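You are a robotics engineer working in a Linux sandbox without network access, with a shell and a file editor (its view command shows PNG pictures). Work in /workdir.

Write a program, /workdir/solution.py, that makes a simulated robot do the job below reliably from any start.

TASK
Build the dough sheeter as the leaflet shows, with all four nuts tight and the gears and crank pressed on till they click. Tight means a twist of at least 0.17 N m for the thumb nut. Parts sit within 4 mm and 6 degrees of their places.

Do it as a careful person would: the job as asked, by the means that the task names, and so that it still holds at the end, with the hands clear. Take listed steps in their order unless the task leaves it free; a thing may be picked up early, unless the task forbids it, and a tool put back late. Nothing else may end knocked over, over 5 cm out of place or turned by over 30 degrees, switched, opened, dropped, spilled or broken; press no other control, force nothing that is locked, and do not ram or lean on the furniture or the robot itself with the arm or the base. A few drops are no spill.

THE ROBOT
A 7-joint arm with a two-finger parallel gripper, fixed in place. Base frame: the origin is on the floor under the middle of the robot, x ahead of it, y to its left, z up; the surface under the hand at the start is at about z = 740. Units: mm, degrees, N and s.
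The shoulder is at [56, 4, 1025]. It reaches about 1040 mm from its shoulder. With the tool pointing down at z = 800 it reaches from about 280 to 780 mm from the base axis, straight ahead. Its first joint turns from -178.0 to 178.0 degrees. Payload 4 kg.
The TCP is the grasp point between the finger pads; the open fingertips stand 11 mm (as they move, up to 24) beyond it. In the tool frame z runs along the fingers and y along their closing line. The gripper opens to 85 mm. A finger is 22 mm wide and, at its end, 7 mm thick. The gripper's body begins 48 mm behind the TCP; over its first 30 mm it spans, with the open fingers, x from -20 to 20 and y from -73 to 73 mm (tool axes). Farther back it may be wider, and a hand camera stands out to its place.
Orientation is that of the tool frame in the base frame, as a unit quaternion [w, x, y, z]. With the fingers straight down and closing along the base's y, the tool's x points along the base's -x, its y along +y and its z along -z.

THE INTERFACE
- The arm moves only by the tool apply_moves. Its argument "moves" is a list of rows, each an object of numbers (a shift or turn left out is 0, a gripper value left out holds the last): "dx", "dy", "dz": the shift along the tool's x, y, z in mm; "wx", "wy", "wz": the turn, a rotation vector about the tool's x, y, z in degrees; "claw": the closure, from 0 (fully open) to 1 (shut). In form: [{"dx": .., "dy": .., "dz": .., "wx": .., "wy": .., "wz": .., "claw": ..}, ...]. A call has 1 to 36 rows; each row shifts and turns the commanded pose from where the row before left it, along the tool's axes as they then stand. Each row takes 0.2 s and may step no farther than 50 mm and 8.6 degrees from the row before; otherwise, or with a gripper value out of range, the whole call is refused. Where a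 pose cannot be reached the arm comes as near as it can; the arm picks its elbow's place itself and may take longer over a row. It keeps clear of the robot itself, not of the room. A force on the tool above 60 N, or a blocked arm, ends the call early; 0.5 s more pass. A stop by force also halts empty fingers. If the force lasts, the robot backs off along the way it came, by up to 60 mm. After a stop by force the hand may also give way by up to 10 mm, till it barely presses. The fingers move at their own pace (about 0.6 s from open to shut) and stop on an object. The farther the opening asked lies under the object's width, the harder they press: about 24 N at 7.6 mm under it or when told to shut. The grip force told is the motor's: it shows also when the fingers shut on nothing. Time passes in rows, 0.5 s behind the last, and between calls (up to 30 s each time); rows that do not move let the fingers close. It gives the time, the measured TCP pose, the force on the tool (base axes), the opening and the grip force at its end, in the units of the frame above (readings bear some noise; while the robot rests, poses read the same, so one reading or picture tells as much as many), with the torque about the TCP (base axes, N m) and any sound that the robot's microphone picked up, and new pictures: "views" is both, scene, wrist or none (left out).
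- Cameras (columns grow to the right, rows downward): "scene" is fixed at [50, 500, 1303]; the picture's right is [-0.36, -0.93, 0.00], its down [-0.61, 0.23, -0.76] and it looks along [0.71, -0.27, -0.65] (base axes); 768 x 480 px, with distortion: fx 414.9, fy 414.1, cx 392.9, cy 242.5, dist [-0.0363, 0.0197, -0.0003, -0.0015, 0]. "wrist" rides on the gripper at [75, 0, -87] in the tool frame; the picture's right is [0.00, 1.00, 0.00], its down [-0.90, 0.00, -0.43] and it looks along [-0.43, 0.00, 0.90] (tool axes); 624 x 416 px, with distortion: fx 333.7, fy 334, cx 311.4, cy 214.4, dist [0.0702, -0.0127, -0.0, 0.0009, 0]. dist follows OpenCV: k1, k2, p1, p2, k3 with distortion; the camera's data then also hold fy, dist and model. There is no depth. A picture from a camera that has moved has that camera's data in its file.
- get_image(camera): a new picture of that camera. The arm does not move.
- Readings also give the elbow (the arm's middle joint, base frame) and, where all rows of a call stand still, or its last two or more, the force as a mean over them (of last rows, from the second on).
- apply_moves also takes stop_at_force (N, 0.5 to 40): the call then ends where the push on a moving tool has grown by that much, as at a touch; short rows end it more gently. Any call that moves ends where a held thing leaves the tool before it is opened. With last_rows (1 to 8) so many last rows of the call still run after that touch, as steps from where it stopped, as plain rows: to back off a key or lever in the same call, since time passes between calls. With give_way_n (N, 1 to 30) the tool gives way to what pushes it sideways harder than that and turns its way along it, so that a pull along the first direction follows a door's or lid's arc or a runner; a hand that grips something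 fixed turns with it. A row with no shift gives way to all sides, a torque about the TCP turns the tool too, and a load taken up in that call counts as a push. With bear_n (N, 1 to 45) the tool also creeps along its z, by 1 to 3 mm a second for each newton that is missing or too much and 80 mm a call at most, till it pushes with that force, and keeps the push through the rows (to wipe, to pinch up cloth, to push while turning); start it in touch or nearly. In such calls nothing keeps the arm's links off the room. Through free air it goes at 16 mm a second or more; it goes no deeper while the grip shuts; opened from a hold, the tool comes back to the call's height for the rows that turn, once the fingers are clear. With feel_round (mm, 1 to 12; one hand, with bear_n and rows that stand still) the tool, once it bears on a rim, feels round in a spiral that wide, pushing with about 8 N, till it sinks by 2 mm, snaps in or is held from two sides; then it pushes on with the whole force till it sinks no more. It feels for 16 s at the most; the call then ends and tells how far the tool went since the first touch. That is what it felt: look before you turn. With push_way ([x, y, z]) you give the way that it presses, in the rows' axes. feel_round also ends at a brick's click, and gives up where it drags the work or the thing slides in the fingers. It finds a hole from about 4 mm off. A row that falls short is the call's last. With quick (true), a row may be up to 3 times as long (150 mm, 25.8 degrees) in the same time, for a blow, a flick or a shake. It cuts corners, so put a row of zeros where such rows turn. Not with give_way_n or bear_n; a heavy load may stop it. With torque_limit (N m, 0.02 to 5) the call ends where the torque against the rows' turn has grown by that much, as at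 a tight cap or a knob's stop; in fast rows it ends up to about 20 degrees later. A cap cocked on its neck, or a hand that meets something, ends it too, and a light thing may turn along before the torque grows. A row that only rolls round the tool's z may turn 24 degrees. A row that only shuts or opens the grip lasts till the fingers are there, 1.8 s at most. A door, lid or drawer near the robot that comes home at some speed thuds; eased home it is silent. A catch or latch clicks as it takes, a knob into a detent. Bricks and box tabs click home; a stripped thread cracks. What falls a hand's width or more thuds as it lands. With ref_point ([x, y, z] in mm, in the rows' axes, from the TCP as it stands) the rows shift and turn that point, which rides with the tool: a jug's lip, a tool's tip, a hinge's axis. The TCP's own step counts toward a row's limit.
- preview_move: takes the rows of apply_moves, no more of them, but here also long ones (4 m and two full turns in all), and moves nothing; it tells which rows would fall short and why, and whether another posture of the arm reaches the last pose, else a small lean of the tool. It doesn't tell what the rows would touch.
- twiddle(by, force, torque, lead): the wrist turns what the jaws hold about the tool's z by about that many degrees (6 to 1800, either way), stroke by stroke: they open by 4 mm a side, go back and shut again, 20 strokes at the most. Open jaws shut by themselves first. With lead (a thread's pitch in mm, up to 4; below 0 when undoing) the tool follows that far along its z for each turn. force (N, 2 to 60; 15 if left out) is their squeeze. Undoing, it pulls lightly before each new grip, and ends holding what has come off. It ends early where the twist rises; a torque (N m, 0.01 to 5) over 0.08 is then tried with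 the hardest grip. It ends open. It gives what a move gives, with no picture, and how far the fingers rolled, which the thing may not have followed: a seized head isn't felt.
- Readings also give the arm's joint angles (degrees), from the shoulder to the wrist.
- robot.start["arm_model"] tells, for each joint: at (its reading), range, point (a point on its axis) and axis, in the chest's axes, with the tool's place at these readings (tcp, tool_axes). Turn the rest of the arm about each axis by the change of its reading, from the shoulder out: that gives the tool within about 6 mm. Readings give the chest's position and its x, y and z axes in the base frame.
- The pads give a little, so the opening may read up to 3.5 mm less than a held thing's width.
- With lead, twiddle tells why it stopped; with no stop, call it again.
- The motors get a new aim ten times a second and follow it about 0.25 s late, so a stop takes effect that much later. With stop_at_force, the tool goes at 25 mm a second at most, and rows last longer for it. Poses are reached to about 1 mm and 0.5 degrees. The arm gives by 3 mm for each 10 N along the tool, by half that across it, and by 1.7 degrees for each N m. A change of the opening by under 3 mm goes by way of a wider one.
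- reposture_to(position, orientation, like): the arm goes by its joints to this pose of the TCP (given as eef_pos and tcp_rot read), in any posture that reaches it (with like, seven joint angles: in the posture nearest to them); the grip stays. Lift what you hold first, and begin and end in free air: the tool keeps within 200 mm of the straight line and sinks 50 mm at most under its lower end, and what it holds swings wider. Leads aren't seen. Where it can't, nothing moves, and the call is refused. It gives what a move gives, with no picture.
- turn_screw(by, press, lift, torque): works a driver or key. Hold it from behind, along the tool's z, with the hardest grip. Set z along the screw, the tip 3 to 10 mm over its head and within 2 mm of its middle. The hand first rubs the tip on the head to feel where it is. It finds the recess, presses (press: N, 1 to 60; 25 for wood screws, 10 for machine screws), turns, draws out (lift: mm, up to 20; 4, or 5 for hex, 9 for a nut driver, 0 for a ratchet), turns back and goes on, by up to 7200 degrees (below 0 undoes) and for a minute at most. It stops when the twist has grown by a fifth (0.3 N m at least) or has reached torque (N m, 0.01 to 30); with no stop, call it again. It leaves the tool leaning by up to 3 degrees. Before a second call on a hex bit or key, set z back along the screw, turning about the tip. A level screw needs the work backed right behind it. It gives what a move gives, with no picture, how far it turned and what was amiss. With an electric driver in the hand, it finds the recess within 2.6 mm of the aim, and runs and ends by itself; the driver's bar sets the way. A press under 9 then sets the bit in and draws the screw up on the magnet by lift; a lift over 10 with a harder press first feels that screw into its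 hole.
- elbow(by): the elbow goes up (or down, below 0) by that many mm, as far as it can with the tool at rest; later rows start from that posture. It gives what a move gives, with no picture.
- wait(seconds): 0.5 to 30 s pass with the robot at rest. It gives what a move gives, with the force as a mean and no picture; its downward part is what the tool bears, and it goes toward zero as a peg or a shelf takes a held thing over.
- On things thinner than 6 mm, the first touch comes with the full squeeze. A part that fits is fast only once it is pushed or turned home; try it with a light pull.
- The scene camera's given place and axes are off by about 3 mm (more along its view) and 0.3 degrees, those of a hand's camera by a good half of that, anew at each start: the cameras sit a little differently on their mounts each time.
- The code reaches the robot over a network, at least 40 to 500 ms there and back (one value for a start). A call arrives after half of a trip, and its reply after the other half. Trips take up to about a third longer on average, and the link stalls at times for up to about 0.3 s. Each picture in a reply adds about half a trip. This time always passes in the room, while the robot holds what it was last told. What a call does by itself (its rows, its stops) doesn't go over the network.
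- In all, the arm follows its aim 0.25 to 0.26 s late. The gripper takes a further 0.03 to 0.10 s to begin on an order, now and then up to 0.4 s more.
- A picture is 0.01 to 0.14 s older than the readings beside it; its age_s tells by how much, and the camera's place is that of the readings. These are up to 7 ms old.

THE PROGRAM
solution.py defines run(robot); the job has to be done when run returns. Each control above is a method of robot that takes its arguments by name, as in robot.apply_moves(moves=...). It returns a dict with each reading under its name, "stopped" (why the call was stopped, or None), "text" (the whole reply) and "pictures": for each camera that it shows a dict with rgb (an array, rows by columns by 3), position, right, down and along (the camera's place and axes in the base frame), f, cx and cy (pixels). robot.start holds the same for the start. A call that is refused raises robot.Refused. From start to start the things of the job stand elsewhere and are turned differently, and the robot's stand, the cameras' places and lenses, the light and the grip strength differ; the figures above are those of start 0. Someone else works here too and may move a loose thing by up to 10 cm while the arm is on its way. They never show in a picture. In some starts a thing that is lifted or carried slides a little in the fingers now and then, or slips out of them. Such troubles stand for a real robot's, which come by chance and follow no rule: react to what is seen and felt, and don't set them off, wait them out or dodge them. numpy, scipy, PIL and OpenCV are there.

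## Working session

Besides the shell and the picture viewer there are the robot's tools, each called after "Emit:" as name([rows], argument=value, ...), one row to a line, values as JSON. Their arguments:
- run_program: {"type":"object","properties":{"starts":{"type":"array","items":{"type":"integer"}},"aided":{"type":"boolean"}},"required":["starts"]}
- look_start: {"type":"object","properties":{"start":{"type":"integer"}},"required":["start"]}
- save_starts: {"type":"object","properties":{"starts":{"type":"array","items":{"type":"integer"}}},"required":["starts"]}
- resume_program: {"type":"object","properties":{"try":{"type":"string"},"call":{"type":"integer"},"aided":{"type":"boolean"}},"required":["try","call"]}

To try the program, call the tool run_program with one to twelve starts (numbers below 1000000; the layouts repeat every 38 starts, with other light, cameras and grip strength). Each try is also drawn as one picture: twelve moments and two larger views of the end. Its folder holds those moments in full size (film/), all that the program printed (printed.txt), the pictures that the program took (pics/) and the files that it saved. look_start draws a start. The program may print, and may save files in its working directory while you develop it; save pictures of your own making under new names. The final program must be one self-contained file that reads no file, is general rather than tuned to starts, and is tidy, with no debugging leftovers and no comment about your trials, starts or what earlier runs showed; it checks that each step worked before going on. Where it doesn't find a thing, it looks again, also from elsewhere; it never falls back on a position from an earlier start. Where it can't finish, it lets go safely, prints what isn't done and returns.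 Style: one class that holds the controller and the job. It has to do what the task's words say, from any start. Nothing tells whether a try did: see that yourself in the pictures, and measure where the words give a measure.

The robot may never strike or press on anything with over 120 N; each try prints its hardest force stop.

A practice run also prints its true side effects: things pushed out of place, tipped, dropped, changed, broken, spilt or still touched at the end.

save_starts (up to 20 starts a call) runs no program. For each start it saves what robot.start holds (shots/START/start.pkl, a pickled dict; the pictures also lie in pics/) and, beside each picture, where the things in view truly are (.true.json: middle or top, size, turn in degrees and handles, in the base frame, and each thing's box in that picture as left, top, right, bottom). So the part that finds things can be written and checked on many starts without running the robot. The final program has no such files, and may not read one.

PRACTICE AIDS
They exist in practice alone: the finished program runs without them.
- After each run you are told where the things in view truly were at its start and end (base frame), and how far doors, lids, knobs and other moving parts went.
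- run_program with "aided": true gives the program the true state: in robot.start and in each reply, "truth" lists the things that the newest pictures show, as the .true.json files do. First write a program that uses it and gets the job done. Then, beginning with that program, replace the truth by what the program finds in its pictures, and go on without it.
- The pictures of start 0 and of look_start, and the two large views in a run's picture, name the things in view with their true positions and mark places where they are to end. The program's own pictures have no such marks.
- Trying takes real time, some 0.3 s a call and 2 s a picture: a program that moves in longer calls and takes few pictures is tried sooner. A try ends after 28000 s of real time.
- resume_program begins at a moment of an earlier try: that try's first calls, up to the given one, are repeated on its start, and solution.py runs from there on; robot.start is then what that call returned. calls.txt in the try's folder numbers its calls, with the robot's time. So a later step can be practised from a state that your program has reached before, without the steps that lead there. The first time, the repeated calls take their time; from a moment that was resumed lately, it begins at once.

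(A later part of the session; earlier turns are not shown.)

```bash
cd /workdir; cat src/0_head.py src/a_geom.py src/b_parts.py
```

```text
"""Builds the dough sheeter of the leaflet, guided by the hand's camera and the force on the tool.

Lengths are in mm and angles in degrees; poses are 4 x 4 matrices. The sheeter's frame lies on the table under the
middle of the rollers, with x towards the gears and y away from the feed bridge.
"""
from functools import lru_cache
from itertools import product
from types import SimpleNamespace as Item

import cv2
import numpy as np
from numpy.linalg import inv
from scipy.ndimage import maximum_filter1d
from scipy.spatial.transform import Rotation

TABLE, PLATE = 740.0, 16.0
X, Y, Z = np.eye(3)
BOTH = (1, -1)


def unit(v):
    v = np.asarray(v, float)
    return v / np.linalg.norm(v, axis=-1, keepdims=True)


def cross(a, b):
    return a[..., (1, 2, 0)] * b[..., (2, 0, 1)] - a[..., (2, 0, 1)] * b[..., (1, 2, 0)]


def pose(shift=(0, 0, 0), turn=(0, 0, 0)):
    """4 x 4 pose from a shift and a rotation vector in degrees."""
    T = np.eye(4)
    T[:3, :3] = cv2.Rodrigues(np.radians(np.asarray(turn, float)))[0]
    T[:3, 3] = shift
    return T


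def at(x=0.0, y=0.0, z=0.0, yaw=0.0):
    return pose((x, y, z), (0, 0, yaw))


def frame(origin, z, y):
    """Pose whose z axis is z and whose y axis lies nearest to y."""
    z = unit(z)
    x = unit(cross(np.asarray(y, float), z))
    T = np.eye(4)
    T[:3] = np.column_stack([x, cross(z, x), z, origin])
    return T


def put(T, points):
    return np.asarray(points, float) @ T[:3, :3].T + T[:3, 3]


def turn_of(T):
    return Rotation.from_matrix(T[:3, :3]).as_rotvec(degrees=True)


def yaw_of(T):
    return np.degrees(np.arctan2(T[1, 0], T[0, 0]))


def apart(A, B):
    """Distance and angle between two poses."""
    return np.linalg.norm(A[:3, 3] - B[:3, 3]), np.linalg.norm(turn_of(inv(A) @ B))


def between(A, B, s):
    """The pose at share s of the straight way from A to B."""
    return pose(s * (B[:3, 3] - A[:3, 3])) @ A @ pose(turn=s * turn_of(inv(A) @ B))


def prism(axis, lo, hi, corners, cut=False, radius=None):
    """Convex solid: corners run anticlockwise in the two axes that follow `axis`."""
    e = np.roll(np.eye(3), -axis, axis=0)
    ring = np.asarray(corners, float) @ e[1:]
    along = unit(np.roll(ring, -1, axis=0) - ring)
    sides = cross(along, e[0])
    return Item(axis=e[0], lo=lo, hi=hi, ring=ring, along=along, sides=sides, cut=cut, radius=radius,
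                normals=np.vstack([sides, e[0], -e[0]]), offsets=np.r_[(sides * ring).sum(1), hi, -lo])


def box(x, y, z, cut=False):
    """Box from three ranges; a single number is a width about zero."""
    (x0, x1), (y0, y1), (z0, z1) = [(-r / 2, r / 2) if np.isscalar(r) else sorted(r) for r in (x, y, z)]
    return prism(2, z0, z1, [(x0, y0), (x1, y0), (x1, y1), (x0, y1)], cut)


def rod(axis, lo, hi, middle, diameter, cut=False):
    n = 12 if diameter < 11 else 24
    a = (np.arange(n) - 0.5) * 2 * np.pi / n
    corners = np.c_[np.cos(a), np.sin(a)] * diameter / 2 / np.cos(np.pi / n) + middle
    return prism(axis, lo, hi, corners, cut, diameter / 2)


def depth(shape, points):
    """Signed distance, a little short of the true one, from points to a shape (below 0 inside)."""
    d = np.maximum.reduceat(points @ shape.normals.T - shape.offsets, shape.starts, axis=1)
    outer = d[:, ~shape.cut].min(1)
    return np.maximum(outer, -d[:, shape.cut].min(1)) if shape.cut.any() else outer


def shadowed(shape, points, eye):
    """Which points the shape hides from the eye."""
    gap = shape.offsets + shape.slack - points @ shape.normals.T
    rate = (eye - points) @ shape.normals.T
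    t = gap / np.where(np.abs(rate) < 1e-9, 1e-9, rate)
    enter = np.maximum.reduceat(np.where(rate < -1e-9, t, 0), shape.starts, axis=1).clip(0)
    leave = np.minimum.reduceat(np.where(rate >= -1e-9, t, 1), shape.starts, axis=1).clip(None, 1)
    hit = (enter < leave)[:, ~shape.cut]
    for j in np.flatnonzero(shape.cut):
        hit &= (enter[:, ~shape.cut] < enter[:, j:j + 1]) | (leave[:, ~shape.cut] > leave[:, j:j + 1])
    return hit.any(1)


def spread(a, b, step):
    n = max(1, round(np.linalg.norm(b - a) / step))
    return a + (np.arange(n)[:, None] + 0.5) / n * (b - a)


def build(solids, step=2.5):
    """Shape from solids and cuts, with points along its sharp edges and points on its skin."""
    counts = [len(s.offsets) for s in solids]
    cut = np.array([s.cut for s in solids])
    shape = Item(normals=np.vstack([s.normals for s in solids]), offsets=np.concatenate([s.offsets for s in solids]),
                 starts=np.cumsum([0] + counts[:-1]), cut=cut, slack=np.repeat(np.where(cut, 0.15, -0.15), counts),
                 rounds=np.array([(*(p + s.ring.mean(0)), *s.axis, s.radius) for s in solids if s.radius and not s.cut
                                  for p in spread(s.lo * s.axis, s.hi * s.axis, step)]).reshape(-1, 7),
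                 corners=[np.vstack([s.ring + s.lo * s.axis, s.ring + s.hi * s.axis]) for s in solids if not s.cut])
    lines = []
    for s in solids:
        for i, (a, b) in enumerate(zip(s.ring, np.roll(s.ring, -1, axis=0))):
            for h in (s.lo, s.hi):
                rim = spread(a, b, 1e3 if s.radius else step) + h * s.axis
                lines.append((rim, s.along[i], s.axis, s.sides[i]))
            foot, u, v = ((a + b) / 2, s.sides[i], s.along[i]) if s.radius else (a, s.along[i], -s.along[i - 1])
            if not s.radius or i % 3 == 0:
                lines.append((spread(foot + s.lo * s.axis, foot + s.hi * s.axis, step), s.axis, u, v))
    points = np.vstack([line[0] for line in lines])
    way, u, v = [np.vstack([np.tile(line[k], (len(line[0]), 1)) for line in lines]) for k in (1, 2, 3)]
    inside = sum(depth(shape, points + 0.1 * (i * u + j * v)) < 0 for i in (1, -1) for j in (1, -1))
    first = np.zeros(len(points), bool)
    first[np.unique(points.round(1), axis=0, return_index=True)[1]] = True
    sharp = (inside % 2 == 1) & first
    shape.points, shape.ways, shape.skin = points[sharp], way[sharp], points[(inside > 0) & (inside < 3) & first]
    shape.low, shape.high = shape.skin.min(0), shape.skin.max(0)
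    shape.middle = (shape.low + shape.high) / 2
    shape.radius = np.linalg.norm(shape.skin - shape.middle, axis=1).max()
    cloud = np.random.default_rng(0).uniform(shape.low, shape.high, (2000, 3))
    shape.bulk = cloud[depth(shape, cloud) < -0.5][:300]
    return shape


def clearance(movers, things, within):
    """Least gap between two lists of (shape, pose) pairs; gaps wider than `within` are not told apart."""
    gap = within
    for a, A in movers:
        skin = put(A, a.skin)
        low, high = skin.min(0) - within, skin.max(0) + within
        for b, B in things:
            middle, half = put(B, b.middle), np.abs(B[:3, :3]) @ (b.high - b.middle)
            if (middle + half < low).any() or (middle - half > high).any():
                continue
            for solid, points in ((a, put(inv(A) @ B, b.skin)), (b, put(inv(B), skin))):
                points = points[((points > solid.low - within) & (points < solid.high + within)).all(1)]
                if len(points):
                    gap = min(gap, depth(solid, points).min())
    return gap


def outline(shape, eye, stride=1):
    """Points and directions of the edges and round outlines that the shape shows to the eye."""
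    centre, axis, radius = shape.rounds[:, :3], shape.rounds[:, 3:6], shape.rounds[:, 6:]
    out = eye - centre
    out -= axis * (out * axis).sum(1, keepdims=True)
    c = radius / np.maximum(np.linalg.norm(out, axis=1, keepdims=True), radius)
    rims = [centre + c * (c * out + side * np.sqrt(1 - c * c) * cross(axis, out)) for side in BOTH]
    points, ways = np.vstack([shape.points, *rims])[::stride], np.vstack([shape.ways, axis, axis])[::stride]
    proud = np.vstack([shape.points, *(centre + 1.02 * (rim - centre) for rim in rims)])[::stride]
    seen = ~shadowed(shape, proud, eye)
    return points[seen], ways[seen]


def project(view, q):
    """Pixels of points given in the camera's frame."""
    z = np.maximum(q[..., 2], 1.0)
    x, y = (q[..., 0] / z).clip(-1.6, 1.6), (q[..., 1] / z).clip(-1.6, 1.6)
    k1, k2, p1, p2, k3 = view.dist
    r = x * x + y * y
    s = 1 + r * (k1 + r * (k2 + r * k3))
    return np.stack([view.K[0, 0] * (x * s + 2 * p1 * x * y + p2 * (r + 2 * x * x)) + view.K[0, 2],
                     view.K[1, 1] * (y * s + p1 * (r + 2 * y * y) + 2 * p2 * x * y) + view.K[1, 2]], -1)


def sample(image, uv):
    """Image values at pixel positions given as an array of rows by columns by two."""
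    return cv2.remap(image, uv.astype(np.float32), None, cv2.INTER_LINEAR)


def trace(view, uv, normal, reach):
    """Offset along the normal, and contrast, of the picture's best edge near each pixel."""
    s = np.arange(-reach - 1.5, reach + 1.6, 0.5)
    line = uv[:, None] + s[:, None] * normal[:, None]
    side = (normal[:, ::-1] * (1, -1))[:, None]
    profile = sum(sample(view.rgb, line + k * side) for k in (-1, 0, 1)) / 3
    slope = np.linalg.norm(profile[:, 3:] - profile[:, :-3], axis=2)
    s = s[1:-2] + 0.25
    peak = (slope[:, 1:-1] >= slope[:, 2:]) & (slope[:, 1:-1] > slope[:, :-2])
    merit = peak * np.sqrt(slope[:, 1:-1]) * np.exp(-0.7 * (s[1:-1] / reach) ** 2)
    k = merit.argmax(1) + 1
    a, b, c = [slope[np.arange(len(k)), k + j] for j in (-1, 0, 1)]
    return s[k] + (0.25 * (a - c) / np.minimum(a - 2 * b + c, -1e-6)).clip(-0.3, 0.3), b * (merit.max(1) > 0)


def slider(height, seats):
    """A block that runs in a cheek's slot, with half-round seats in its top (1) or bottom (-1)."""
    return ([box(25.6, 39.5, height - 0.4)] + [box(19.5, (s * 14.35, s * 19.75), height - 0.4, True) for s in BOTH]
            + [rod(0, -12.8, 12.8, (0, s * height / 2), 14, True) for s in seats])


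def bores(height):
    return [rod(2, -height / 2, height / 2, (0, s * 30), 7.7, True) for s in BOTH]


def roller(end):
    return [rod(0, -66, 66, (0, 0), 40), rod(0, -68, 68, (0, 0), 36), rod(0, -98, 98, (0, 0), 12), rod(0, 98, end, (0, 0), 8)]


def gear():
    tooth = np.array([(16.5, -1.8, 0), (24.8, -0.6, 0), (24.8, 0.6, 0), (16.5, 1.8, 0)])
    return ([rod(0, -7.5, 7.5, (0, 0), 34.9), rod(0, -7.5, 7.5, (0, 0), 9.5, True)]
            + [prism(0, -7.5, 7.5, put(at(yaw=a), tooth)[:, :2]) for a in range(15, 360, 30)])


def fingertip(width):
    """How far the fingertips stand beyond the TCP."""
    return np.interp(width, (25, 42, 60, 85), (24.5, 23, 20, 11.5))


def grip(point, closing, width, bites, cost=0, pitches=range(0, 360, 10), rough=False):
    """Poses of the tool, in a thing's frame, that close across it at a point which the fingertips pass by a bite.

    A rough grip serves only to set a thing down elsewhere.
    """
    start = frame(point, cross(X if abs(closing[0]) < 0.8 else Y, closing), closing)
    return [Item(pose=start @ pose(turn=pitch * Y) @ at(z=bite - fingertip(width), yaw=flip), width=width, cost=cost + 0.7 * rank, rough=rough)
            for pitch in pitches for flip in (0, 180) for rank, bite in enumerate(bites)]


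def turns(axis, step, flip=None):
    """The turns about an axis, with or without a half turn about another, that leave a thing looking the same."""
    return [pose(turn=a * axis) @ pose(turn=f) for a in range(0, 360, step) for f in ([UP] if flip is None else [UP, 180 * flip])]


def kind(solids, colour, rests, grips=(), same=(np.eye(4),), spin=180, step=2.5, marks=(), props=(), good=1):
    """A kind of thing: its shape, the ways it can rest and the yaw after which it repeats.

    It can be mounted from the first `good` rests. Props are poses on an edge from which it tips into the first by itself.
    The ladder ranks the ways to set it on the table by the quarter turns that they leave to do.
    Marks are places along its x axis that tell it from its like: there the table shows (True) or does not.
    """
    shape = build(solids, step)
    rests, props = ([pose((0, 0, height), turn) for height, turn in ways] for ways in (rests, props))
    ladder = [(0 if i < good else 1 + (rest[2, 2] < -0.5), rest) for i, rest in enumerate(rests) if put(rest, shape.skin)[:, 2].min() < 2]
    ladder = sorted(ladder + [(0, prop) for prop in props], key=lambda rung: rung[0])
    return Item(shape=shape, colour=colour, grips=grips, same=same, spin=spin, marks=marks, rests=rests, ladder=ladder)


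def slider_kind(height, seats, colour):
    grips = (grip((0, 0, height / 2 - 5), X, 25.8, (9, 6, 3)) + grip((0, 0, 0), X, 25.8, (7, 3, 0, -3), 3, rough=True)
             + grip((0, 0, 0), Y, 39.7, (7, 3, 0, -3), 3, rough=True))
    rests = [(height / 2, UP), (12.9, FLAT), (19.85, ON_END)] + [(height / 2, OVER)] * (len(seats) == 1)
    return kind(slider(height, seats), colour, rests, grips, turns(Z, 180, X if len(seats) == 2 else None), step=2)


def roller_kind(end):
    return kind(roller(end), 'pale', [(26, UP), (20, UP)], grip((0, 0, 0), Y, 40, (10, 6)), turns(X, 10), 360, 4, [(107, False), (123, end < 123)], good=2)


def gear_kind(colour):
    grips = [g for x in (6, 3) for g in grip((x, 0, 0), Y, 48.6, (12, 9, 5, 2), 2 - x / 3)]
    return kind(gear(), colour, [(24.3, UP), (7.5, FLAT)], grips, turns(X, 30, Z))


UP, ON_END, FLAT, OVER = (0, 0, 0), (90, 0, 0), (0, 90, 0), (180, 0, 0)
KINDS = {
    'base': kind([box(210, (-112, 54.6), (0, 16))] + [box((s * 57, s * 63), (-98.7, -33.1), (8, 16), True) for s in BOTH]
                 + [rod(2, 16, 162, (s * 82, t * 30), 5.8) for s in BOTH for t in BOTH], 'grey', [(0, UP)],
                 [g for s in BOTH for t in BOTH for way in (X, Y) for g in grip((s * 82, t * 30, 112), way, 5.8, (10,))], spin=360, step=4),
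    'leaflet': kind([prism(0, -210, 210, [(0, 0), (152, 0), (152, 257), (148.5, 257)])], 'pale', [(0, UP)], spin=360, step=8),
    'rack': kind([box(130, 120, (0, 12))], None, [(0, UP)], step=6),
    'cheek': kind([box(17.5, (s * 15.2, s * 42.7), 120) for s in BOTH] + [box(17.5, 30.4, (-60, -38))] + bores(120), 'red',
                  [(60, UP), (9, FLAT), (43, ON_END), (60, OVER)],
                  [g for s in BOTH for g in grip((0, s * 29, 50), Y, 27.7, (14, 7)) + grip((0, s * 29, 50), X, 17.7, (14, 7), 2)
                   + grip((0, s * 29, 0), Y, 27.7, (6, 2, -1), 4, rough=True) + grip((0, s * 29, 0), X, 17.7, (9, 3), 4, rough=True)],
                  turns(Z, 180), step=3),
    'bronze bearing': slider_kind(20, [1], 'gold'),
    'gap block': slider_kind(43, BOTH, 'blue'),
    'top bearing': slider_kind(34, [-1], 'pale'),
    'white roller': roller_kind(114),
    'steel roller': roller_kind(130),
    'cap bar': kind([box(17.7, 85.7, 16)] + bores(16), 'red', [(8, UP), (9, FLAT)],
                    grip((0, 0, 0), X, 17.7, (5.5, 2, -1)) + grip((0, 0, 0), Z, 16, (-4,), 0, (90, 270), True),
                    turns(Z, 180, X), props=[(17, (0, 38, 0))]),
    'thumb nut': kind([rod(2, -3, 8, (0, 0), 24), rod(2, -8.5, -3, (0, 0), 14), rod(2, -8.5, 8, (0, 0), 7.4, True)], 'dark',
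                      [(8.5, UP), (12.2, FLAT), (8.5, OVER)],
                      grip((0, 0, 2), Y, 24.4, (7, 3, 0, -2)) + grip((0, 0, -3), Y, 24.4, (3.3,), 3, rough=True), turns(Z, 15), 0),
    'white gear': gear_kind('pale'),
    'black gear': gear_kind('dark'),
    'crank': kind([rod(0, -7.5, 7.5, (0, 0), 20), rod(0, 7.5, 14.7, (0, 0), 17), box((8.5, 14.7), (0, 61.5), 13),
                   rod(0, 18, 56.3, (58, 0), 22), rod(0, 15.5, 58.8, (58, 0), 16), rod(0, -7.5, 7.5, (0, 0), 9, True)],
                  'pale', [(10.3, UP), (10.3, OVER)],
                  [g for roll in range(0, 180, 15) for g in grip((29, 58, 0), put(pose(turn=roll * X), Y), 22, (7, 3), 0,
                                                                 (-30, -15, 0, 15, 30, 150, 165, 180, 195, 210))], spin=360, step=2, good=2),
    'feed bridge': kind([box((s * 58.1, s * 61.9), 63.6, 90) for s in BOTH] + [box(116.2, 63.6, (23, 26))], 'steel',
                        [(45, UP), (31.8, ON_END), (45, OVER), (61.9, FLAT)],
                        [g for s in BOTH for y in (0, -8, 8) for g in grip((s * 60, y, 39), X, 3.8, (7.5, 3), abs(y) / 8)]
                        + [g for s in BOTH for g in grip((s * 60, 0, 0), X, 3.8, (0,), 3, rough=True) + grip((s * 52, 0, 25), Y, 63.6, (8,), 3, rough=True)],
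                        turns(Z, 180), step=4),
}
KINDS['crank'].shape.bulk = KINDS['crank'].shape.bulk[KINDS['crank'].shape.bulk[:, 0] < 15]


def step(name, seat, travel, host='base', way=-Z, spins=(np.eye(4),), lean=30, short=0, gap=16, thread=0):
    """A part's seat in the sheeter's frame, and how far and which way it goes there from where it first meets its host.

    The tool may lean by so many degrees there and may have to let go so many mm short of the seat. The part is
    lined up a gap before its host, and is screwed along the last mm of its way if there is a thread.
    """
    return Item(name=name, seat=at(*seat) @ at(z=0.6), travel=travel, host=host, way=way, spins=spins, lean=lean, short=short,
                gap=gap, thread=thread, snaps=way[0] != 0, part=None)


def leaflet_steps():
    sides = (-82, 82)
    return [*(step('cheek', (x, 0, 76), 146) for x in sides),
            *(step('bronze bearing', (x, 0, 48), 98, 'cheek', short=28) for x in sides),
            step('white roller', (0, 0, 58.3), 22, 'bronze bearing'),
            *(step('gap block', (x, 0, 79.5), 78, 'cheek') for x in sides),
            step('steel roller', (0, 0, 101.3), 22, 'gap block'),
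            *(step('top bearing', (x, 0, 118), 35, 'cheek') for x in sides),
            *(step('cap bar', (x, 0, 144), 26) for x in sides),
            *(step('thumb nut', (x, y, 160.5), 10, spins=turns(Z, 30), lean=1, thread=5.7) for x in sides for y in (-30, 30)),
            step('white gear', (106, 0, 58.3), 15.5, 'white roller', -X, [pose(turn=a * X) for a in (0, -30, 30)], 50, gap=26),
            step('black gear', (106, 0, 101.3), 31.5, 'steel roller', -X, [pose(turn=a * X) for a in (-15, 15, -45, 45)], 50, gap=12),
            step('crank', (121.5, 0, 101.3), 16, 'steel roller', -X, turns(X, 15), 40, gap=12),
            step('feed bridge', (0, -65.9, 53), 8)]


@lru_cache(None)
def fingers(width):
    """Shape of the fingers and their links in the tool's frame."""
    h, tip, knuckle = width / 2, fingertip(width), 62 + width * 0.16
    link = np.float32([(h + 1, tip - 37), (8, -60), (30, -95), (knuckle, -90), (knuckle, -62), (h + 30, tip - 48), (h + 14, tip - 36)])
    return build([solid for s in BOTH for solid in (
        box(22, (s * h, s * (h + 7)), (tip - 37, tip)), box(22, (s * (h + 7), s * (h + 13.5)), (tip - 38, tip - 5)),
        prism(0, -18, 18, cv2.convexHull(link * np.float32((s, 1)))[:, 0]))], 4)


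WRIST = build([box(40, 40, (-78, -48)), box(40, 84, (-100, -68)), rod(2, -150, -97, (0, 0), 76), rod(2, -330, -150, (0, 0), 92),
               box((-52, -30), 32, (-112, -80)), box((30, 97), 28, (-114, -81)), box((30, 82), 92, (-165, -135))], 6)
```

```bash
cd /workdir; cat src/c_see.py
```

```text
def colours(rgb, wood):
    """Masks of the colours that tell the parts apart, judged against the colour of the table's wood."""
    r, g, b = cv2.split(cv2.GaussianBlur(rgb, (0, 0), 0.8) * np.float32((185, 140, 100) / wood) + 4)
    neutral = (b > 0.72 * r) & (b < 1.2 * r)
    return dict(red=(r > 1.75 * g) & (b > 0.58 * g), blue=b > 1.2 * r, gold=(b < 0.56 * g) & (r < 1.9 * g),
                pale=neutral & (g > 135), steel=neutral & (g > 75), grey=neutral & (g < 190),
                dark=(b > 0.66 * r) & (b < 1.2 * r) & (g < 120),
                wood=(r > 1.15 * g) & (r < 1.6 * g) & (g > 1.2 * b) & (g < 1.75 * b) & (g > 50))


def bearings(view, blur):
    """For each of eight directions, where the picture has an edge across it within `blur` pixels."""
    if blur not in view.edges:
        smooth = cv2.GaussianBlur(view.rgb, (0, 0), 0.8)
        gx, gy = cv2.Sobel(smooth, -1, 1, 0), cv2.Sobel(smooth, -1, 0, 1)
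        c, s = (gx * gx - gy * gy).sum(2), (2 * gx * gy).sum(2)
        size = np.hypot(c, s) + 1e-6
        strength = ((np.sqrt(size) - 20) / 70).clip(0, 1) / size
        maps = []
        for a in np.arange(8) * np.pi / 4:
            m = cv2.dilate(np.float32(((c * np.cos(a) + s * np.sin(a) - 0.6 * size) / 0.3).clip(0, size) * strength),
                           np.ones((2 * blur - 1,) * 2))
            maps.append(np.uint8(255 * cv2.GaussianBlur(m, (0, 0), 0.5 * blur)))
        view.edges[blur] = np.array(maps)
    return view.edges[blur]


def inside(view, uv, margin=5):
    return ((uv > margin) & (uv < np.array(view.rgb.shape[1::-1]) - 1 - margin)).all(-1)


def unhidden(view, points, others):
    """Which points lie in the picture with none of the other (shape, pose) pairs before them."""
    eye = view.pose[:3, 3]
    q = put(inv(view.pose), points)
    seen = inside(view, project(view, q)) & (q[:, 2] > 20)
    rays = points - eye
    for shape, T in others:
        middle = put(T, shape.middle) - eye
        t = (rays @ middle / (rays * rays).sum(1)).clip(0, 1)
        near = seen & (np.linalg.norm(rays * t[:, None] - middle, axis=1) < shape.radius)
        if near.any():
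            seen[near] = ~shadowed(shape, put(inv(T), points[near]), put(inv(T), eye))
    return seen


def edges_of(view, pieces, others):
    """Points and directions, in the room, of what the picture shows of the edges of (shape, pose) pairs."""
    points, ways = [], []
    for i, (shape, T) in enumerate(pieces):
        p, w = outline(shape, put(inv(T), view.pose[:3, 3]))
        p = put(T, p)
        seen = unhidden(view, p, view.hand + others + pieces[:i] + pieces[i + 1:])
        points.append(p[seen])
        ways.append(w[seen] @ T[:3, :3].T)
    return np.vstack(points), np.vstack(ways)


def measure(view, points, ways, reach):
    """Per edge point: pixels to the picture's edge, a weight, and how the pixel moves across the edge with the point."""
    C = inv(view.pose)
    uv = project(view, put(C, points))
    rates = np.stack([project(view, put(C, points + 0.1 * e)) - uv for e in np.eye(3)], -1) * 10
    along = (rates @ ways[:, :, None])[:, :, 0]
    length = np.linalg.norm(along, axis=1) + 1e-9
    normal = along[:, ::-1] * (1, -1) / length[:, None]
    offset, contrast = trace(view, uv, normal, reach)
    return offset, (contrast / 25).clip(0, 1) ** 2, (normal[:, :, None] * rates).sum(1), length / np.linalg.norm(rates[:, 0], axis=1)


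def solve(J, offset, weight, reach, sigma, x):
    """Robust step for parameters that stand at x and are believed to lie within sigma of zero."""
    step, prior = np.zeros(len(x)), 1 / np.square(sigma)
    for _ in range(5):
        w = weight / (1 + ((offset - J @ step) / (0.25 * reach)) ** 2)
        step = np.linalg.solve(J.T @ (J * w[:, None]) + np.diag(prior), J.T @ (w * offset) - prior * x)
    return step


def fit(views, pieces, others, pivot, sigma, reaches=(6, 4, 3, 2, 2), focus=np.inf):
    """Moves (shape, pose) pairs as one onto the pictures' edges, by up to about sigma along and about the pivot's axes.

    Edges count less beyond `focus` from the pivot. Gives the motion, the share of the edges that were found, and how much edge was in sight.
    """
    x, motion, R = np.zeros(6), np.eye(4), pivot[:3, :3]
    for i, reach in enumerate(reaches):
        if i % 3 == 0:
            since = inv(motion)
            sights = [(v, *edges_of(v, [(s, motion @ T) for s, T in pieces], others)) for v in views]
            sights = [s for s in sights if len(s[1])]
            if not sights:
                return motion, 0.0, 0
        M, rows = motion @ since, []
        for view, points, ways in sights:
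            points = put(M, points)
            offset, found, rate, length = measure(view, points, ways @ M[:3, :3].T, reach)
            arm = points - put(motion, pivot[:3, 3])
            length = length / (1 + (np.linalg.norm(arm, axis=1) / focus) ** 4)
            rows.append(np.c_[offset, found, length, rate @ R, np.radians(cross(arm, rate)) @ R])
        rows = np.vstack(rows)
        offset, found, length, J = rows[:, 0], rows[:, 1], rows[:, 2], rows[:, 3:]
        step = solve(J, offset, found * length, reach, sigma, x)
        x += step
        motion = pivot @ pose(x[:3], x[3:]) @ inv(pivot)
    return motion, found * np.exp(-((offset - J @ step) / 1.1) ** 2) @ length / (length.sum() + 6), length.sum()


def scan(views, shape, poses, shifts, blur):
    """The best of all given poses, each tried at all given shifts, by the directions of the pictures' edges."""
    score, count = np.zeros((2, len(poses), len(shifts)))
    for view in views:
        maps, C = bearings(view, blur), inv(view.pose)
        for i, T in enumerate(poses):
            points, ways = outline(shape, put(inv(T), view.pose[:3, 3]), 1 + len(shape.points) // 170)
            q = put(C @ T, points)
            uv = project(view, q + np.r_[np.zeros((1, 3)), C[:3, :3].T][:, None])
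            along = project(view, q + ways @ (C @ T)[:3, :3].T) - uv[0]
            k = np.round(np.arctan2(-along[:, 0], along[:, 1]) * 8 / np.pi).astype(int) % 8
            uv = np.float32(uv[0] + np.tensordot(shifts, uv[1:] - uv[0], 1))
            w = cv2.remap(view.open.view(np.uint8), uv, None, cv2.INTER_NEAREST) * np.linalg.norm(along, axis=1)
            uv[..., 1] += k * maps.shape[1]
            score[i] += (cv2.remap(maps.reshape(-1, maps.shape[2]), uv, None, cv2.INTER_NEAREST) * w).sum(1) / 255
            count[i] += w.sum(1)
    score /= count + 0.15 * count.max() + 1e-6
    i, j = np.unravel_index(score.argmax(), score.shape)
    return pose(shifts[j]) @ poses[i], score[i, j]


def share(views, colour, points, others):
    """Share of the sights of these points that show the colour."""
    hits = []
    for view in views:
        u, v = project(view, put(inv(view.pose), points[unhidden(view, points, view.hand + others)])).round().astype(int).T
        hits.append(view.colours[colour][v, u])
    hits = np.concatenate(hits)
    return (hits.sum() + 0.25) / (len(hits) + 0.5)


def likeness(views, kind, T, others):
    """How well the pictures' colours agree with a thing of this kind at this pose, from 0 to 1."""
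    return min(1, share(views, kind.colour, put(T, kind.shape.bulk), others) / 0.5)


def marked(views, kind, T, others):
    """How well the pictures agree with the marks that tell a thing from its like."""
    return np.prod([1 - 0.4 * abs(share(views, 'wood', put(T, [(x + d, 0, 0) for d in (-3, 0, 3)]), others) - bare) for x, bare in kind.marks])


def isolated(views, kind, T, others):
    """How well a dark thing on the table stands out from what is round it, as the dark floor beyond the edge does not."""
    if kind.colour != 'dark' or put(T, kind.shape.skin)[:, 2].min() > TABLE + 5:
        return 1
    ring = np.array([put(at(*T[:2, 3], TABLE + 1, yaw), (kind.shape.radius + 6) * X) for yaw in range(0, 360, 20)])
    return min(1, (1 - share(views, 'dark', ring, others + [(kind.shape, T)])) / 0.8) ** 2


def grid(half, step):
    r = np.arange(-round(half / step), round(half / step) + 1) * step
    return np.array([(a, b, 0) for a in r for b in r], float)


REJECTED = [] #DEV
LYING = (8, 8, 0.01, 0.01, 0.01, 10)
FLOOR = np.stack(np.meshgrid(np.arange(-200, 1150, 4.0), np.arange(-900, 1000, 4.0), [TABLE], indexing='ij'), -1)[:, :, 0]


def cell(points):
    """Index of points in a map over FLOOR."""
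    index = np.round((points - FLOOR[0, 0])[..., :2] / 4).astype(int).clip(0, np.array(FLOOR.shape[:2]) - 1)
    return index[..., 0], index[..., 1]


def from_above(views, colour, height):
    """Map over FLOOR of the share of the pictures that show this colour at this height over the table."""
    hits, seen = np.zeros((2, *FLOOR.shape[:2]), np.float32)
    for view in views:
        q = put(inv(view.pose), FLOOR[::4, ::4] + height * Z)
        uv = np.float32(np.where(q[..., 2:] > 20, project(view, q), -999))
        uv = cv2.warpAffine(uv, np.float32([[4, 0, 0], [0, 4, 0]]), FLOOR.shape[1::-1], borderMode=cv2.BORDER_REPLICATE)
        hits += sample(np.float32(view.colours[colour] & view.open), uv)
        seen += sample(np.float32(view.open), uv)
    return hits / (seen + 0.2)


def peaks(cover, bulk, yaws, most):
    """Poses on the table at which the footprint of these points best matches a patch of a map over FLOOR."""
    left, top, width, height = cv2.boundingRect(np.uint8(cover > 0.2))
    if not width:
        return []
    window = np.s_[max(top - 8, 0):top + height + 8, max(left - 8, 0):left + width + 8]
    bins = np.arange(-0.5, 0.6 + 2 * (half := int(np.abs(bulk[:, :2]).max() * 1.3 / 4) + 8)) * 4 - 4 * half
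    scores = []
    for yaw in yaws:
        foot = np.float32(np.histogram2d(*put(at(yaw=yaw), bulk)[:, :2].T, bins)[0] / len(bulk))
        scores.append(cv2.filter2D(cover[window], -1, cv2.GaussianBlur(foot, (0, 0), 0.7) - 0.7 * cv2.GaussianBlur(foot, (0, 0), 4)))
    best = np.max(scores, axis=0)
    i, j = np.nonzero((best > 0.1) & (best >= cv2.dilate(best, np.ones((9, 9)))))
    return [at(*FLOOR[window][i[k], j[k]], yaws[np.argmax([s[i[k], j[k]] for s in scores])]) for k in np.argsort(-best[i, j])[:most]]


def table_top(views):
    """Map over FLOOR of the wooden table."""
    wood = cv2.morphologyEx(np.uint8(from_above(views, 'wood', 0) > 0.5), cv2.MORPH_OPEN, np.ones((3, 3)))
    rims = cv2.findContours(wood, cv2.RETR_EXTERNAL, cv2.CHAIN_APPROX_SIMPLE)[0]
    return cv2.fillConvexPoly(np.zeros_like(wood), cv2.convexHull(max(rims, key=cv2.contourArea)), 1)


def leaflet_pose(views, table):
    """The leaflet's foot is a pale strip of known length with the table before it and at both its ends."""
    pale, wood = from_above(views, 'pale', 3) * table, from_above(views, 'wood', 0)
    offsets, best = np.pad(np.mgrid[-240:241:4, -240:241:4].transpose(1, 2, 0), ((0, 0), (0, 0), (0, 1))), (0, None)
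    for yaw in range(-180, 1, 3):
        x, y, _ = np.moveaxis(put(at(yaw=-yaw), offsets), -1, 0)
        strips = ((pale, (abs(x) < 206) & (y > 0) & (y < 14)), (wood, (abs(x) < 206) & (y < 0) & (y > -14)),
                  (wood, (abs(abs(x) - 224) < 10) & (abs(y - 5) < 10)))
        score = np.prod([cv2.filter2D(m, -1, np.float32(strip / strip.sum())) for m, strip in strips], axis=0)
        if score.max() > best[0]:
            best = score.max(), at(*FLOOR.reshape(-1, 3)[score.argmax()], yaw)
    return best[1] if best[0] > 0.15 else None


def judge(views, kind, T, others):
    """The merit and the pose of a resting thing that is fitted to the pictures from a pose nearby."""
    motion, found, _ = fit(views, [(kind.shape, T)], others, pose(T[:3, 3]), LYING)
    return found * likeness(views, kind, motion @ T, others), motion @ T


def guesses(views, kind, rest, spot, yaws, others):
    """Poses, each with its merit, that a thing could have if it rests in this way near the spot, turned by one of the yaws."""
    shape = kind.shape
    middle = pose(put(rest, shape.bulk).mean(0) * (1, 1, 0))
    sight = [unhidden(v, put(spot @ rest, shape.bulk[:40]), v.hand + others).mean() / apart(v.pose, spot)[0] for v in views]
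    views = [views[i] for i in np.argsort(sight)[::-1][:3] if sight[i] > 0]
    step = float(np.clip(shape.radius / 14, 2.5, 5))
    for group in yaws if views else ():
        blur = int(np.clip(round(step * 220 / apart(views[0].pose, spot)[0]) + 1, 2, 6))
        T, score = scan(views, shape, [spot @ middle @ at(yaw=yaw) @ inv(middle) @ rest for yaw in group], grid(4 * step, step), blur)
        if score > 0.25:
            merit, T = judge(views, kind, T, others)
            yield merit * marked(views, kind, T, others) * isolated(views, kind, T, others), T


def footprints(things):
    """Map over FLOOR of the ground that (shape, pose) pairs stand on."""
    ground = np.zeros(FLOOR.shape[:2], np.uint8)
    for shape, T in things:
        cv2.fillConvexPoly(ground, cv2.convexHull(np.int32(cell(put(T, shape.skin))[::-1]).T.copy()), 1)
    return ground


def room_in(ground):
    """Map over FLOOR of the distance to the rim of a map's ground."""
    return 4 * cv2.distanceTransform(ground, cv2.DIST_L2, 5)


def discover(views, ground, names, known, tumbled=False, least=0.3, level=0):
    """Poses of things of the named kinds on a map's ground, apart from the known (shape, pose) pairs; the surest first.

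    A ground at a level over the table is the base's plate, on which dark things show only by their edges.
    """
    found = []
    for name in sorted(set(names)):
        kind = KINDS[name]
        for rest in kind.rests if tumbled else kind.rests[:1]:
            bulk, spin = put(rest, kind.shape.bulk), kind.spin if abs(rest[2, 2]) > 0.9 else 360
            if kind.shape.radius > 37:
                yaws = [np.arange(-16, 17, 4) + turn for turn in range(0, spin, 180)]
            else:
                yaws = [np.arange(0, max(spin, 1), 9)]
            cover = from_above(views, kind.colour, level + np.percentile(bulk[:, 2], 75)) * ground
            if level and kind.colour == 'dark':
                spots = [pose(point) for point in FLOOR[::5, ::5][cover[::5, ::5] > 0.3]]
            else:
                spots = peaks(cover, bulk, np.arange(0, max(spin, 1), 12), 2 * names.count(name) + 6)
            found += [(merit, name, T) for spot in spots for merit, T in guesses(views, kind, rest, at(z=level) @ spot, yaws, known)]
    names, taken = list(names), []
    for merit, name, T in sorted(found, key=lambda f: -f[0]):
        shape = KINDS[name].shape
        clash = any((depth(other, put(inv(U) @ T, shape.bulk)) < 0).mean() > 0.08
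                    for other, U in known + [(KINDS[n].shape, U) for n, U, _ in taken])
        if merit > least and name in names and not clash:
            names.remove(name)
            taken.append((name, T, merit))
        else: REJECTED.append((name, T, merit, clash)) #DEV
    return taken


def like_wood(pixels, wood):
    r, g, b = ((pixels + 1) / wood).T
    return (abs(r / g - 1) < 0.07) & (abs(b / g - 1) < 0.1) & (g > 0.4)


def wood_colour(rgb):
    """Colour of the table, which is the strongest brown in a picture of it."""
    pixels = np.float32(rgb[::4, ::4]).reshape(-1, 3) + 1
    r, g, b = pixels.T
    brown = pixels[(r > 1.1 * g) & (r < 1.7 * g) & (g > 1.1 * b) & (g < 1.8 * b) & (g > 40)]
    wood = np.median(brown[np.argsort(brown[:, 2] / brown[:, 0])[:len(brown) // 2]], axis=0)
    for _ in range(2):
        wood = np.median(pixels[like_wood(pixels, wood)], axis=0)
    return wood


def make_view(picture, tool, width, wood):
    """A picture of the hand's camera with what is needed to measure in it; wood is the table's colour."""
    rgb, given = np.float32(picture['rgb']), np.eye(4)
    given[:3] = np.column_stack([picture[key] for key in ('right', 'down', 'along', 'position')])
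    given[:3, :3] = Rotation.from_matrix(given[:3, :3]).as_matrix()
    view = Item(rgb=rgb, given=given, pose=given, dist=picture['dist'], edges={}, tool=tool, hand=[(fingers(round(width)), tool)],
                K=np.array([[picture['f'], 0, picture['cx']], [0, picture['fy'], picture['cy']], [0, 0, 1]]))
    covered = np.zeros(rgb.shape[:2], np.uint8)
    for corners in view.hand[0][0].corners:
        cv2.fillConvexPoly(covered, cv2.convexHull(np.int32(project(view, put(inv(given) @ tool, corners)))), 1)
    view.open = cv2.dilate(covered, np.ones((9, 9))) == 0
    pixels = rgb[::4, ::4][view.open[::4, ::4]]
    wooden = pixels[like_wood(pixels, wood)]
    view.colours = colours(rgb, wood * (np.median(wooden[:, 1]) / wood[1] if len(wooden) > 500 else 1))
    return view


def calibrate(views, things):
    """The camera's true pose in its given frame, from pictures of several (shape, pose) pairs that lie on the table."""
    x, sigma = np.zeros(6 + 3 * len(things)), np.r_[2.5, 2.5, 2.5, 0.25, 0.25, 0.25, np.full(3 * len(things), 8)]
    for reach in (5, 3, 2, 2):
        moved = [(shape, pose((*d[:2], 0)) @ T @ at(yaw=d[2])) for (shape, T), d in zip(things, x[6:].reshape(-1, 3))]
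        rows = []
        for view in views:
            view.pose = view.given @ pose(x[:3], x[3:6])
            for i, (shape, T) in enumerate(moved):
                if not inside(view, project(view, put(inv(view.pose) @ T, shape.bulk))).any():
                    continue
                points, ways = edges_of(view, [(shape, T)], moved[:i] + moved[i + 1:])
                if len(points):
                    offset, found, rate, length = measure(view, points, ways, reach)
                    J, R = np.zeros((len(points), len(x))), view.pose[:3, :3]
                    J[:, :6] = -np.c_[rate @ R, np.radians(cross(points - view.pose[:3, 3], rate)) @ R]
                    J[:, 6 + 3 * i:9 + 3 * i] = np.c_[rate[:, :2], np.radians(cross(points - T[:3, 3], rate)[:, 2])]
                    rows.append(np.c_[offset, found * length, J])
        rows = np.vstack(rows)
        x += solve(rows[:, 2:], rows[:, 0], rows[:, 1], reach, sigma, x)
    return pose(x[:3], x[3:6])
```

```bash
cd /workdir; cat src/d_arm.py
```

```text
DOWN = pose(turn=180 * X)
UPPER_ARM, FOREARM, HAND = 420.7, 314.3, 309.5
STIFFNESS = np.array([1.7, 1.7, 3.3])


def piece(thing):
    return KINDS[thing.name].shape, thing.pose


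class Sheeter:
    """Controller of the arm, and the job that it does."""

    def __init__(self, robot):
        self.robot, self.reply = robot, robot.start
        self.aim = self.tool()
        axes = np.array(robot.start['arm_model']['point'])
        self.shoulder = np.array(robot.start['chest position']) + (*axes[0, :2], axes[1, 2])
        picture = robot.start['pictures']['wrist']
        self.wood = wood_colour(picture['rgb'])
        self.camera = inv(self.aim) @ make_view(picture, self.aim, 85, self.wood).given
        self.correction, self.clicks = np.eye(4), 0
        self.table = self.base = self.held = self.grasp = self.last_seen = None
        self.base_found, self.lag = True, np.zeros(3)
        self.things, self.ruled_out, self.steps = [], [], leaflet_steps()

    # Readings

    def tool(self):
        T = pose(self.reply['eef_pos'])
        T[:3, :3] = Rotation.from_quat(np.roll(self.reply['tcp_rot'], -1)).as_matrix()
        return T

    def width(self):
        return self.reply['gripper_width']

    def view(self):
        """A new picture of the hand's camera."""
        picture = self.robot.get_image(camera='wrist')['pictures']['wrist']
        view = make_view(picture, self.tool(), self.width(), self.wood)
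        view.pose = view.given @ self.correction
        return view

    # The arm's reach

    def polar(self, T):
        """A pose as the wrist's azimuth, radius and height, the tool's lean, and its twist from camera outermost."""
        x, y, z = T[:3, 3] - HAND * T[:3, 2] - self.shoulder
        azimuth = np.degrees(np.arctan2(y, x))
        local = at(yaw=-azimuth) @ T @ DOWN
        axis = cross(Z, local[:3, 2])
        lean = axis * np.degrees(np.arccos(min(local[2, 2], 1))) / max(np.linalg.norm(axis), 1e-9)
        return np.array([azimuth, np.hypot(x, y), z, *lean[:2], yaw_of(pose(turn=-lean) @ local)])

    def unpolar(self, values):
        azimuth, radius, z, lean_x, lean_y, twist = values
        return at(*self.shoulder, azimuth) @ pose((radius, 0, z), (lean_x, lean_y, 0)) @ at(yaw=twist) @ DOWN @ at(z=HAND)

    def posture(self, T):
        """Joint angles for a pose with the elbow on top."""
        azimuth, radius, z = self.polar(T)[:3]
        span = np.hypot(radius, z)
        bend = np.arccos(np.clip((span ** 2 - UPPER_ARM ** 2 - FOREARM ** 2) / (2 * UPPER_ARM * FOREARM), -1, 1))
        rise = np.arctan2(radius, z) - np.arctan2(FOREARM * np.sin(bend), UPPER_ARM + FOREARM * np.cos(bend))
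        R = inv(at(yaw=azimuth) @ pose(turn=np.degrees(rise + bend) * Y)) @ T @ at(yaw=180)
        return np.degrees([np.radians(azimuth), rise, 0, bend, -np.arctan2(R[1, 2], R[0, 2]), np.arccos(R[2, 2].clip(-1, 1)),
                           -np.arctan2(R[2, 1], -R[2, 0])])

    def strain(self, T):
        """How hard a pose is for the arm; infinite where it is out of reach."""
        q = self.posture(T)
        near = np.linalg.norm(T[:2, 3] - self.shoulder[:2]) < 195
        if near or not 19 < q[3] < 141 or not 7 < q[5] < 113 or abs(q[4]) > 110:
            return np.inf
        return max(0, 35 - q[3]) / 10 + max(0, q[3] - 132) / 4 + max(0, 22 - q[5]) / 4 + abs(q[6]) / 200 + max(0, abs(q[6]) - 150) / 4

    def reachable(self, T):
        """The pose, drawn in or pushed out as far as the arm needs."""
        values = self.polar(T)
        values[1] = np.clip(values[1], max(200, np.sqrt(max(275 ** 2 - values[2] ** 2, 0))), np.sqrt(max(720 ** 2 - values[2] ** 2, 1)))
        return self.unpolar(values)

    # Room to move

    def pieces(self, *without):
        """The things on the table as (shape, pose) pairs."""
        return [piece(t) for t in self.things if all(t is not other for other in (self.held, *without))]

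    def loose(self):
        return [t for t in self.things if KINDS[t.name].grips and not t.seated and t is not self.held]

    def built(self):
        return [t for t in self.things if t.seated]

    def load(self):
        return [(KINDS[self.held.name].shape, self.grasp.grip)] if self.held else []

    def clear(self, poses, width, margin, things, load=(), floor=1.5):
        """Whether the hand, with a load given in the tool's frame, stays off the table and the things at all these poses."""
        hand = [(fingers(round(width)), np.eye(4)), (WRIST, np.eye(4)), *load]
        for T in poses:
            movers = [(shape, T @ U) for shape, U in hand]
            if min((shape.skin @ U[2, :3]).min() + U[2, 3] for shape, U in movers) < TABLE + floor or clearance(movers, things, margin) < margin:
                return False
        return True

    def open_above(self, T, width, things, load=()):
        """Whether the hand can come down to a pose from high above."""
        return self.clear([self.reachable(at(z=rise) @ T) for rise in (0, 25, 55, 95, 150)], width, 4, things, load)

    # Moving

    def send(self, poses, width=None, **options):
        """Moves through poses a row apart; tells why it was stopped, if it was."""
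        rows = []
        for T in poses:
            shift = inv(self.aim) @ T
            rows.append(dict(zip(('dx', 'dy', 'dz', 'wx', 'wy', 'wz'), map(float, (*shift[:3, 3], *turn_of(shift))))))
            self.aim = T
        if width is not None:
            rows[0]['claw'] = float(np.interp(width, (0, 17.2, 25.5, 34.2, 42, 60, 85), (1, 0.8, 0.7, 0.6, 0.5, 0.3, 0)))
        for start in range(0, len(rows), 36):
            self.reply = self.robot.apply_moves(moves=rows[start:start + 36], **options)
            self.clicks += 'snap' in self.reply['text'] or 'click' in self.reply['text']
            if self.reply['stopped']:
                break
        distance, angle = apart(self.aim, self.tool())
        LOG.move(self, len(rows), width, options) #DEV
        if self.reply['stopped'] or 'bear_n' in options or distance > 2.5 or angle > 0.8:
            self.aim = self.tool()
        if self.held and self.width() < self.grasp.width - min(6, 0.6 * self.grasp.width):
            self.lose()
        return self.reply['stopped']

    @staticmethod
    def spaced(path, pace):
        """Poses a row apart along a path, which maps 0..1 to poses, with a soft start and end."""
        shares = np.linspace(0, 1, 41)
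        poses = [path(s) for s in shares]
        length = np.r_[0, np.cumsum([max(d / pace, a / min(8, pace), 1e-6) for d, a in map(apart, poses, poses[1:])])]
        for count in range(1, 999):
            edge = np.minimum(np.arange(count), np.arange(count)[::-1])
            speed = np.minimum(1, (5 + 13 * edge) / pace)
            if speed.sum() >= length[-1]:
                return [path(s) for s in np.interp(np.cumsum(speed) / speed.sum() * length[-1], length, shares)]

    def glide(self, goal, pace=40, **options):
        start = self.aim
        return self.send(self.spaced(lambda s: between(start, goal, s), pace), **options)

    def settle(self, goal, within=0.6):
        """Takes out what the arm's play and give leave of the way to a pose."""
        for _ in range(3):
            distance, angle = apart(goal, self.tool())
            if distance < within and angle < 0.6:
                return
            self.aim = between(self.aim, self.tool(), 0.7)
            self.glide(goal, 10)

    def push(self, way, distance, pace, force):
        """Moves along a way till it has gone so far or meets the force; tells whether it met it."""
        return bool(self.glide(pose(way * distance) @ self.aim, pace, stop_at_force=force))

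    def relax(self):
        """Gives way till nothing pushes on the tool."""
        force = np.array(self.reply['force']) @ self.aim[:3, :3]
        if np.linalg.norm(force) > 3:
            self.send([self.aim @ pose(force / STIFFNESS)])
            self.aim = self.tool()

    def set_width(self, width):
        self.send([self.aim], width)

    def hover(self, T):
        return self.reachable(T @ at(z=-95))

    def back_off(self):
        """Draws the hand straight back from a thing and opens it."""
        start, middle, end = self.aim, self.aim @ at(z=-35), self.hover(self.aim)
        self.send(self.spaced(lambda s: between(start, middle, s), 15) + self.spaced(lambda s: between(middle, end, s), 30))
        self.set_width(85)

    def arc(self, goal, dip):
        """The way round the arm's axis to a goal, as a map from a share of the way and a height to a pose."""
        a, b = self.polar(self.aim), self.polar(goal)
        a[5] += 360 * round((self.reply['joint angles'][6] - a[5]) / 360)
        b[5] += 360 * round((self.posture(self.reachable(at(z=40) @ goal))[6] - b[5]) / 360)
        if abs(b[5]) > 172 and a[5] * b[5] < 0:
            b[5] -= 360 * np.sign(b[5])

        def along(share, height):
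            T = self.unpolar(a + share * (b - a) - (0, dip * np.sin(np.pi * share), 0, 0, 0, 0))
            return self.reachable(at(z=height - T[2, 3]) @ T)
        return along

    def skyline(self, along, ends, width):
        """Shares of a way, and heights there that keep the hand off the things; a part is carried no higher than it has to be."""
        things, load = self.pieces(), self.load()
        distance, angle = apart(along(0, ends[0]), along(1, ends[0]))
        shares, heights = np.linspace(0, 1, int(distance / 22 + angle / 12) + 3), []
        floor = 130 if distance > 80 and not load else 18
        for share in shares:
            levels = (min(ends) if load else max(ends)) + np.arange(0, 400, 12)
            heights.append(next((z for z in levels if self.clear([along(share, z)], width, 17, things, load, floor)), levels[-1]))
        heights = maximum_filter1d(heights, 3)
        heights[[0, -1]] = np.maximum(heights[[0, -1]], ends)
        return shares, (heights - 2.2 * distance * abs(shares - shares[:, None])).max(1)

    def hazard(self, along, shares, heights):
        """How much could go wrong on a way if the part fell: from high up, near the table's edge or into the sheeter."""
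        points = np.array([(along(share, z) @ self.grasp.grip)[:3, 3] for share, z in zip(shares, heights)])
        drop, edge = points[:, 2] - TABLE, room_in(self.table)[cell(points)]
        over = footprints([piece(self.base)])[cell(points)]
        return np.linalg.norm(np.gradient(points, axis=0), axis=1) @ (30 + drop + 4 * np.maximum(drop + 25 - edge, 0) + 300.0 * over)

    def routes(self, goal, width):
        """Paths, in three legs, that lead up, round the arm's axis and down to the goal; the safest for a held part first."""
        here, pace = self.aim, 26 if self.held else 42
        arcs = (self.arc(goal, dip) for dip in (0, 120, 60, -70, -140))
        ways = ((along, *self.skyline(along, (here[2, 3], goal[2, 3]), width)) for along in arcs)
        for along, shares, heights in sorted(ways, key=lambda way: self.hazard(*way)) if self.held else ways:
            for rise in (0, 30, 70, 130):
                def across(share):
                    return along(share, np.interp(share, shares, heights) + rise)
                legs = (lambda s: between(here, across(0), s), across, lambda s: between(across(1), goal, s))
                yield [self.spaced(leg, pace) if leg is across or apart(leg(0), leg(1))[0] > 0.01 else [] for leg in legs]

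    def route(self, goal, width):
        """The lowest path to the goal that keeps off the things, as a first leg that has to be felt out and the rest."""
        things, load, tight = self.pieces(), self.load(), None
        for up, across, down in self.routes(goal, width):
            if self.clear(across, width, 11, things, load, 12) and self.clear(down, width, 1, things, load):
                if self.clear(up[1:], self.width(), 1, things, load):
                    return [], up + across + down
                tight = tight or (up, across + down)
        if not tight:
            raise RuntimeError('there is no free way')
        return tight

    def travel(self, goal):
        """Goes to a pose in free air, with the hand open if it is empty, and comes to rest there."""
        width = None if self.held else 85
        for _ in range(3):
            if abs(self.reply['joint angles'][2]) > 50:
                self.reply = self.robot.elbow(by=300)
                LOG('elbow', self.reply['joint angles'], self.reply['elbow']) #DEV
            tight, free = self.route(goal, width or self.width())
            if tight and self.send(tight, stop_at_force=15):
                raise RuntimeError('the hand is caught')
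            self.send(free + [goal], width)
            distance, angle = apart(goal, self.tool())
            if distance < 8 and angle < 2:
                return
            self.unwind()
        raise RuntimeError('the arm does not get there')

    def unwind(self):
        """Brings the elbow back on top, high over the table."""
        self.glide(self.reachable(at(z=max(0, 1080 - self.aim[2, 3])) @ self.aim))
        values = self.polar(self.aim)
        values[1:] = 450, 380, 0, 0, np.clip(values[5], -90, 90)
        self.reposture(self.unpolar(values))

    def reposture(self, goal):
        turn = np.roll(Rotation.from_matrix(goal[:3, :3]).as_quat(), 1)
        self.reply = self.robot.reposture_to(position=goal[:3, 3].tolist(), orientation=turn.tolist(), like=self.posture(goal).tolist())
        self.aim = self.tool()
        LOG('reposture', self.reply['joint angles']) #DEV
```

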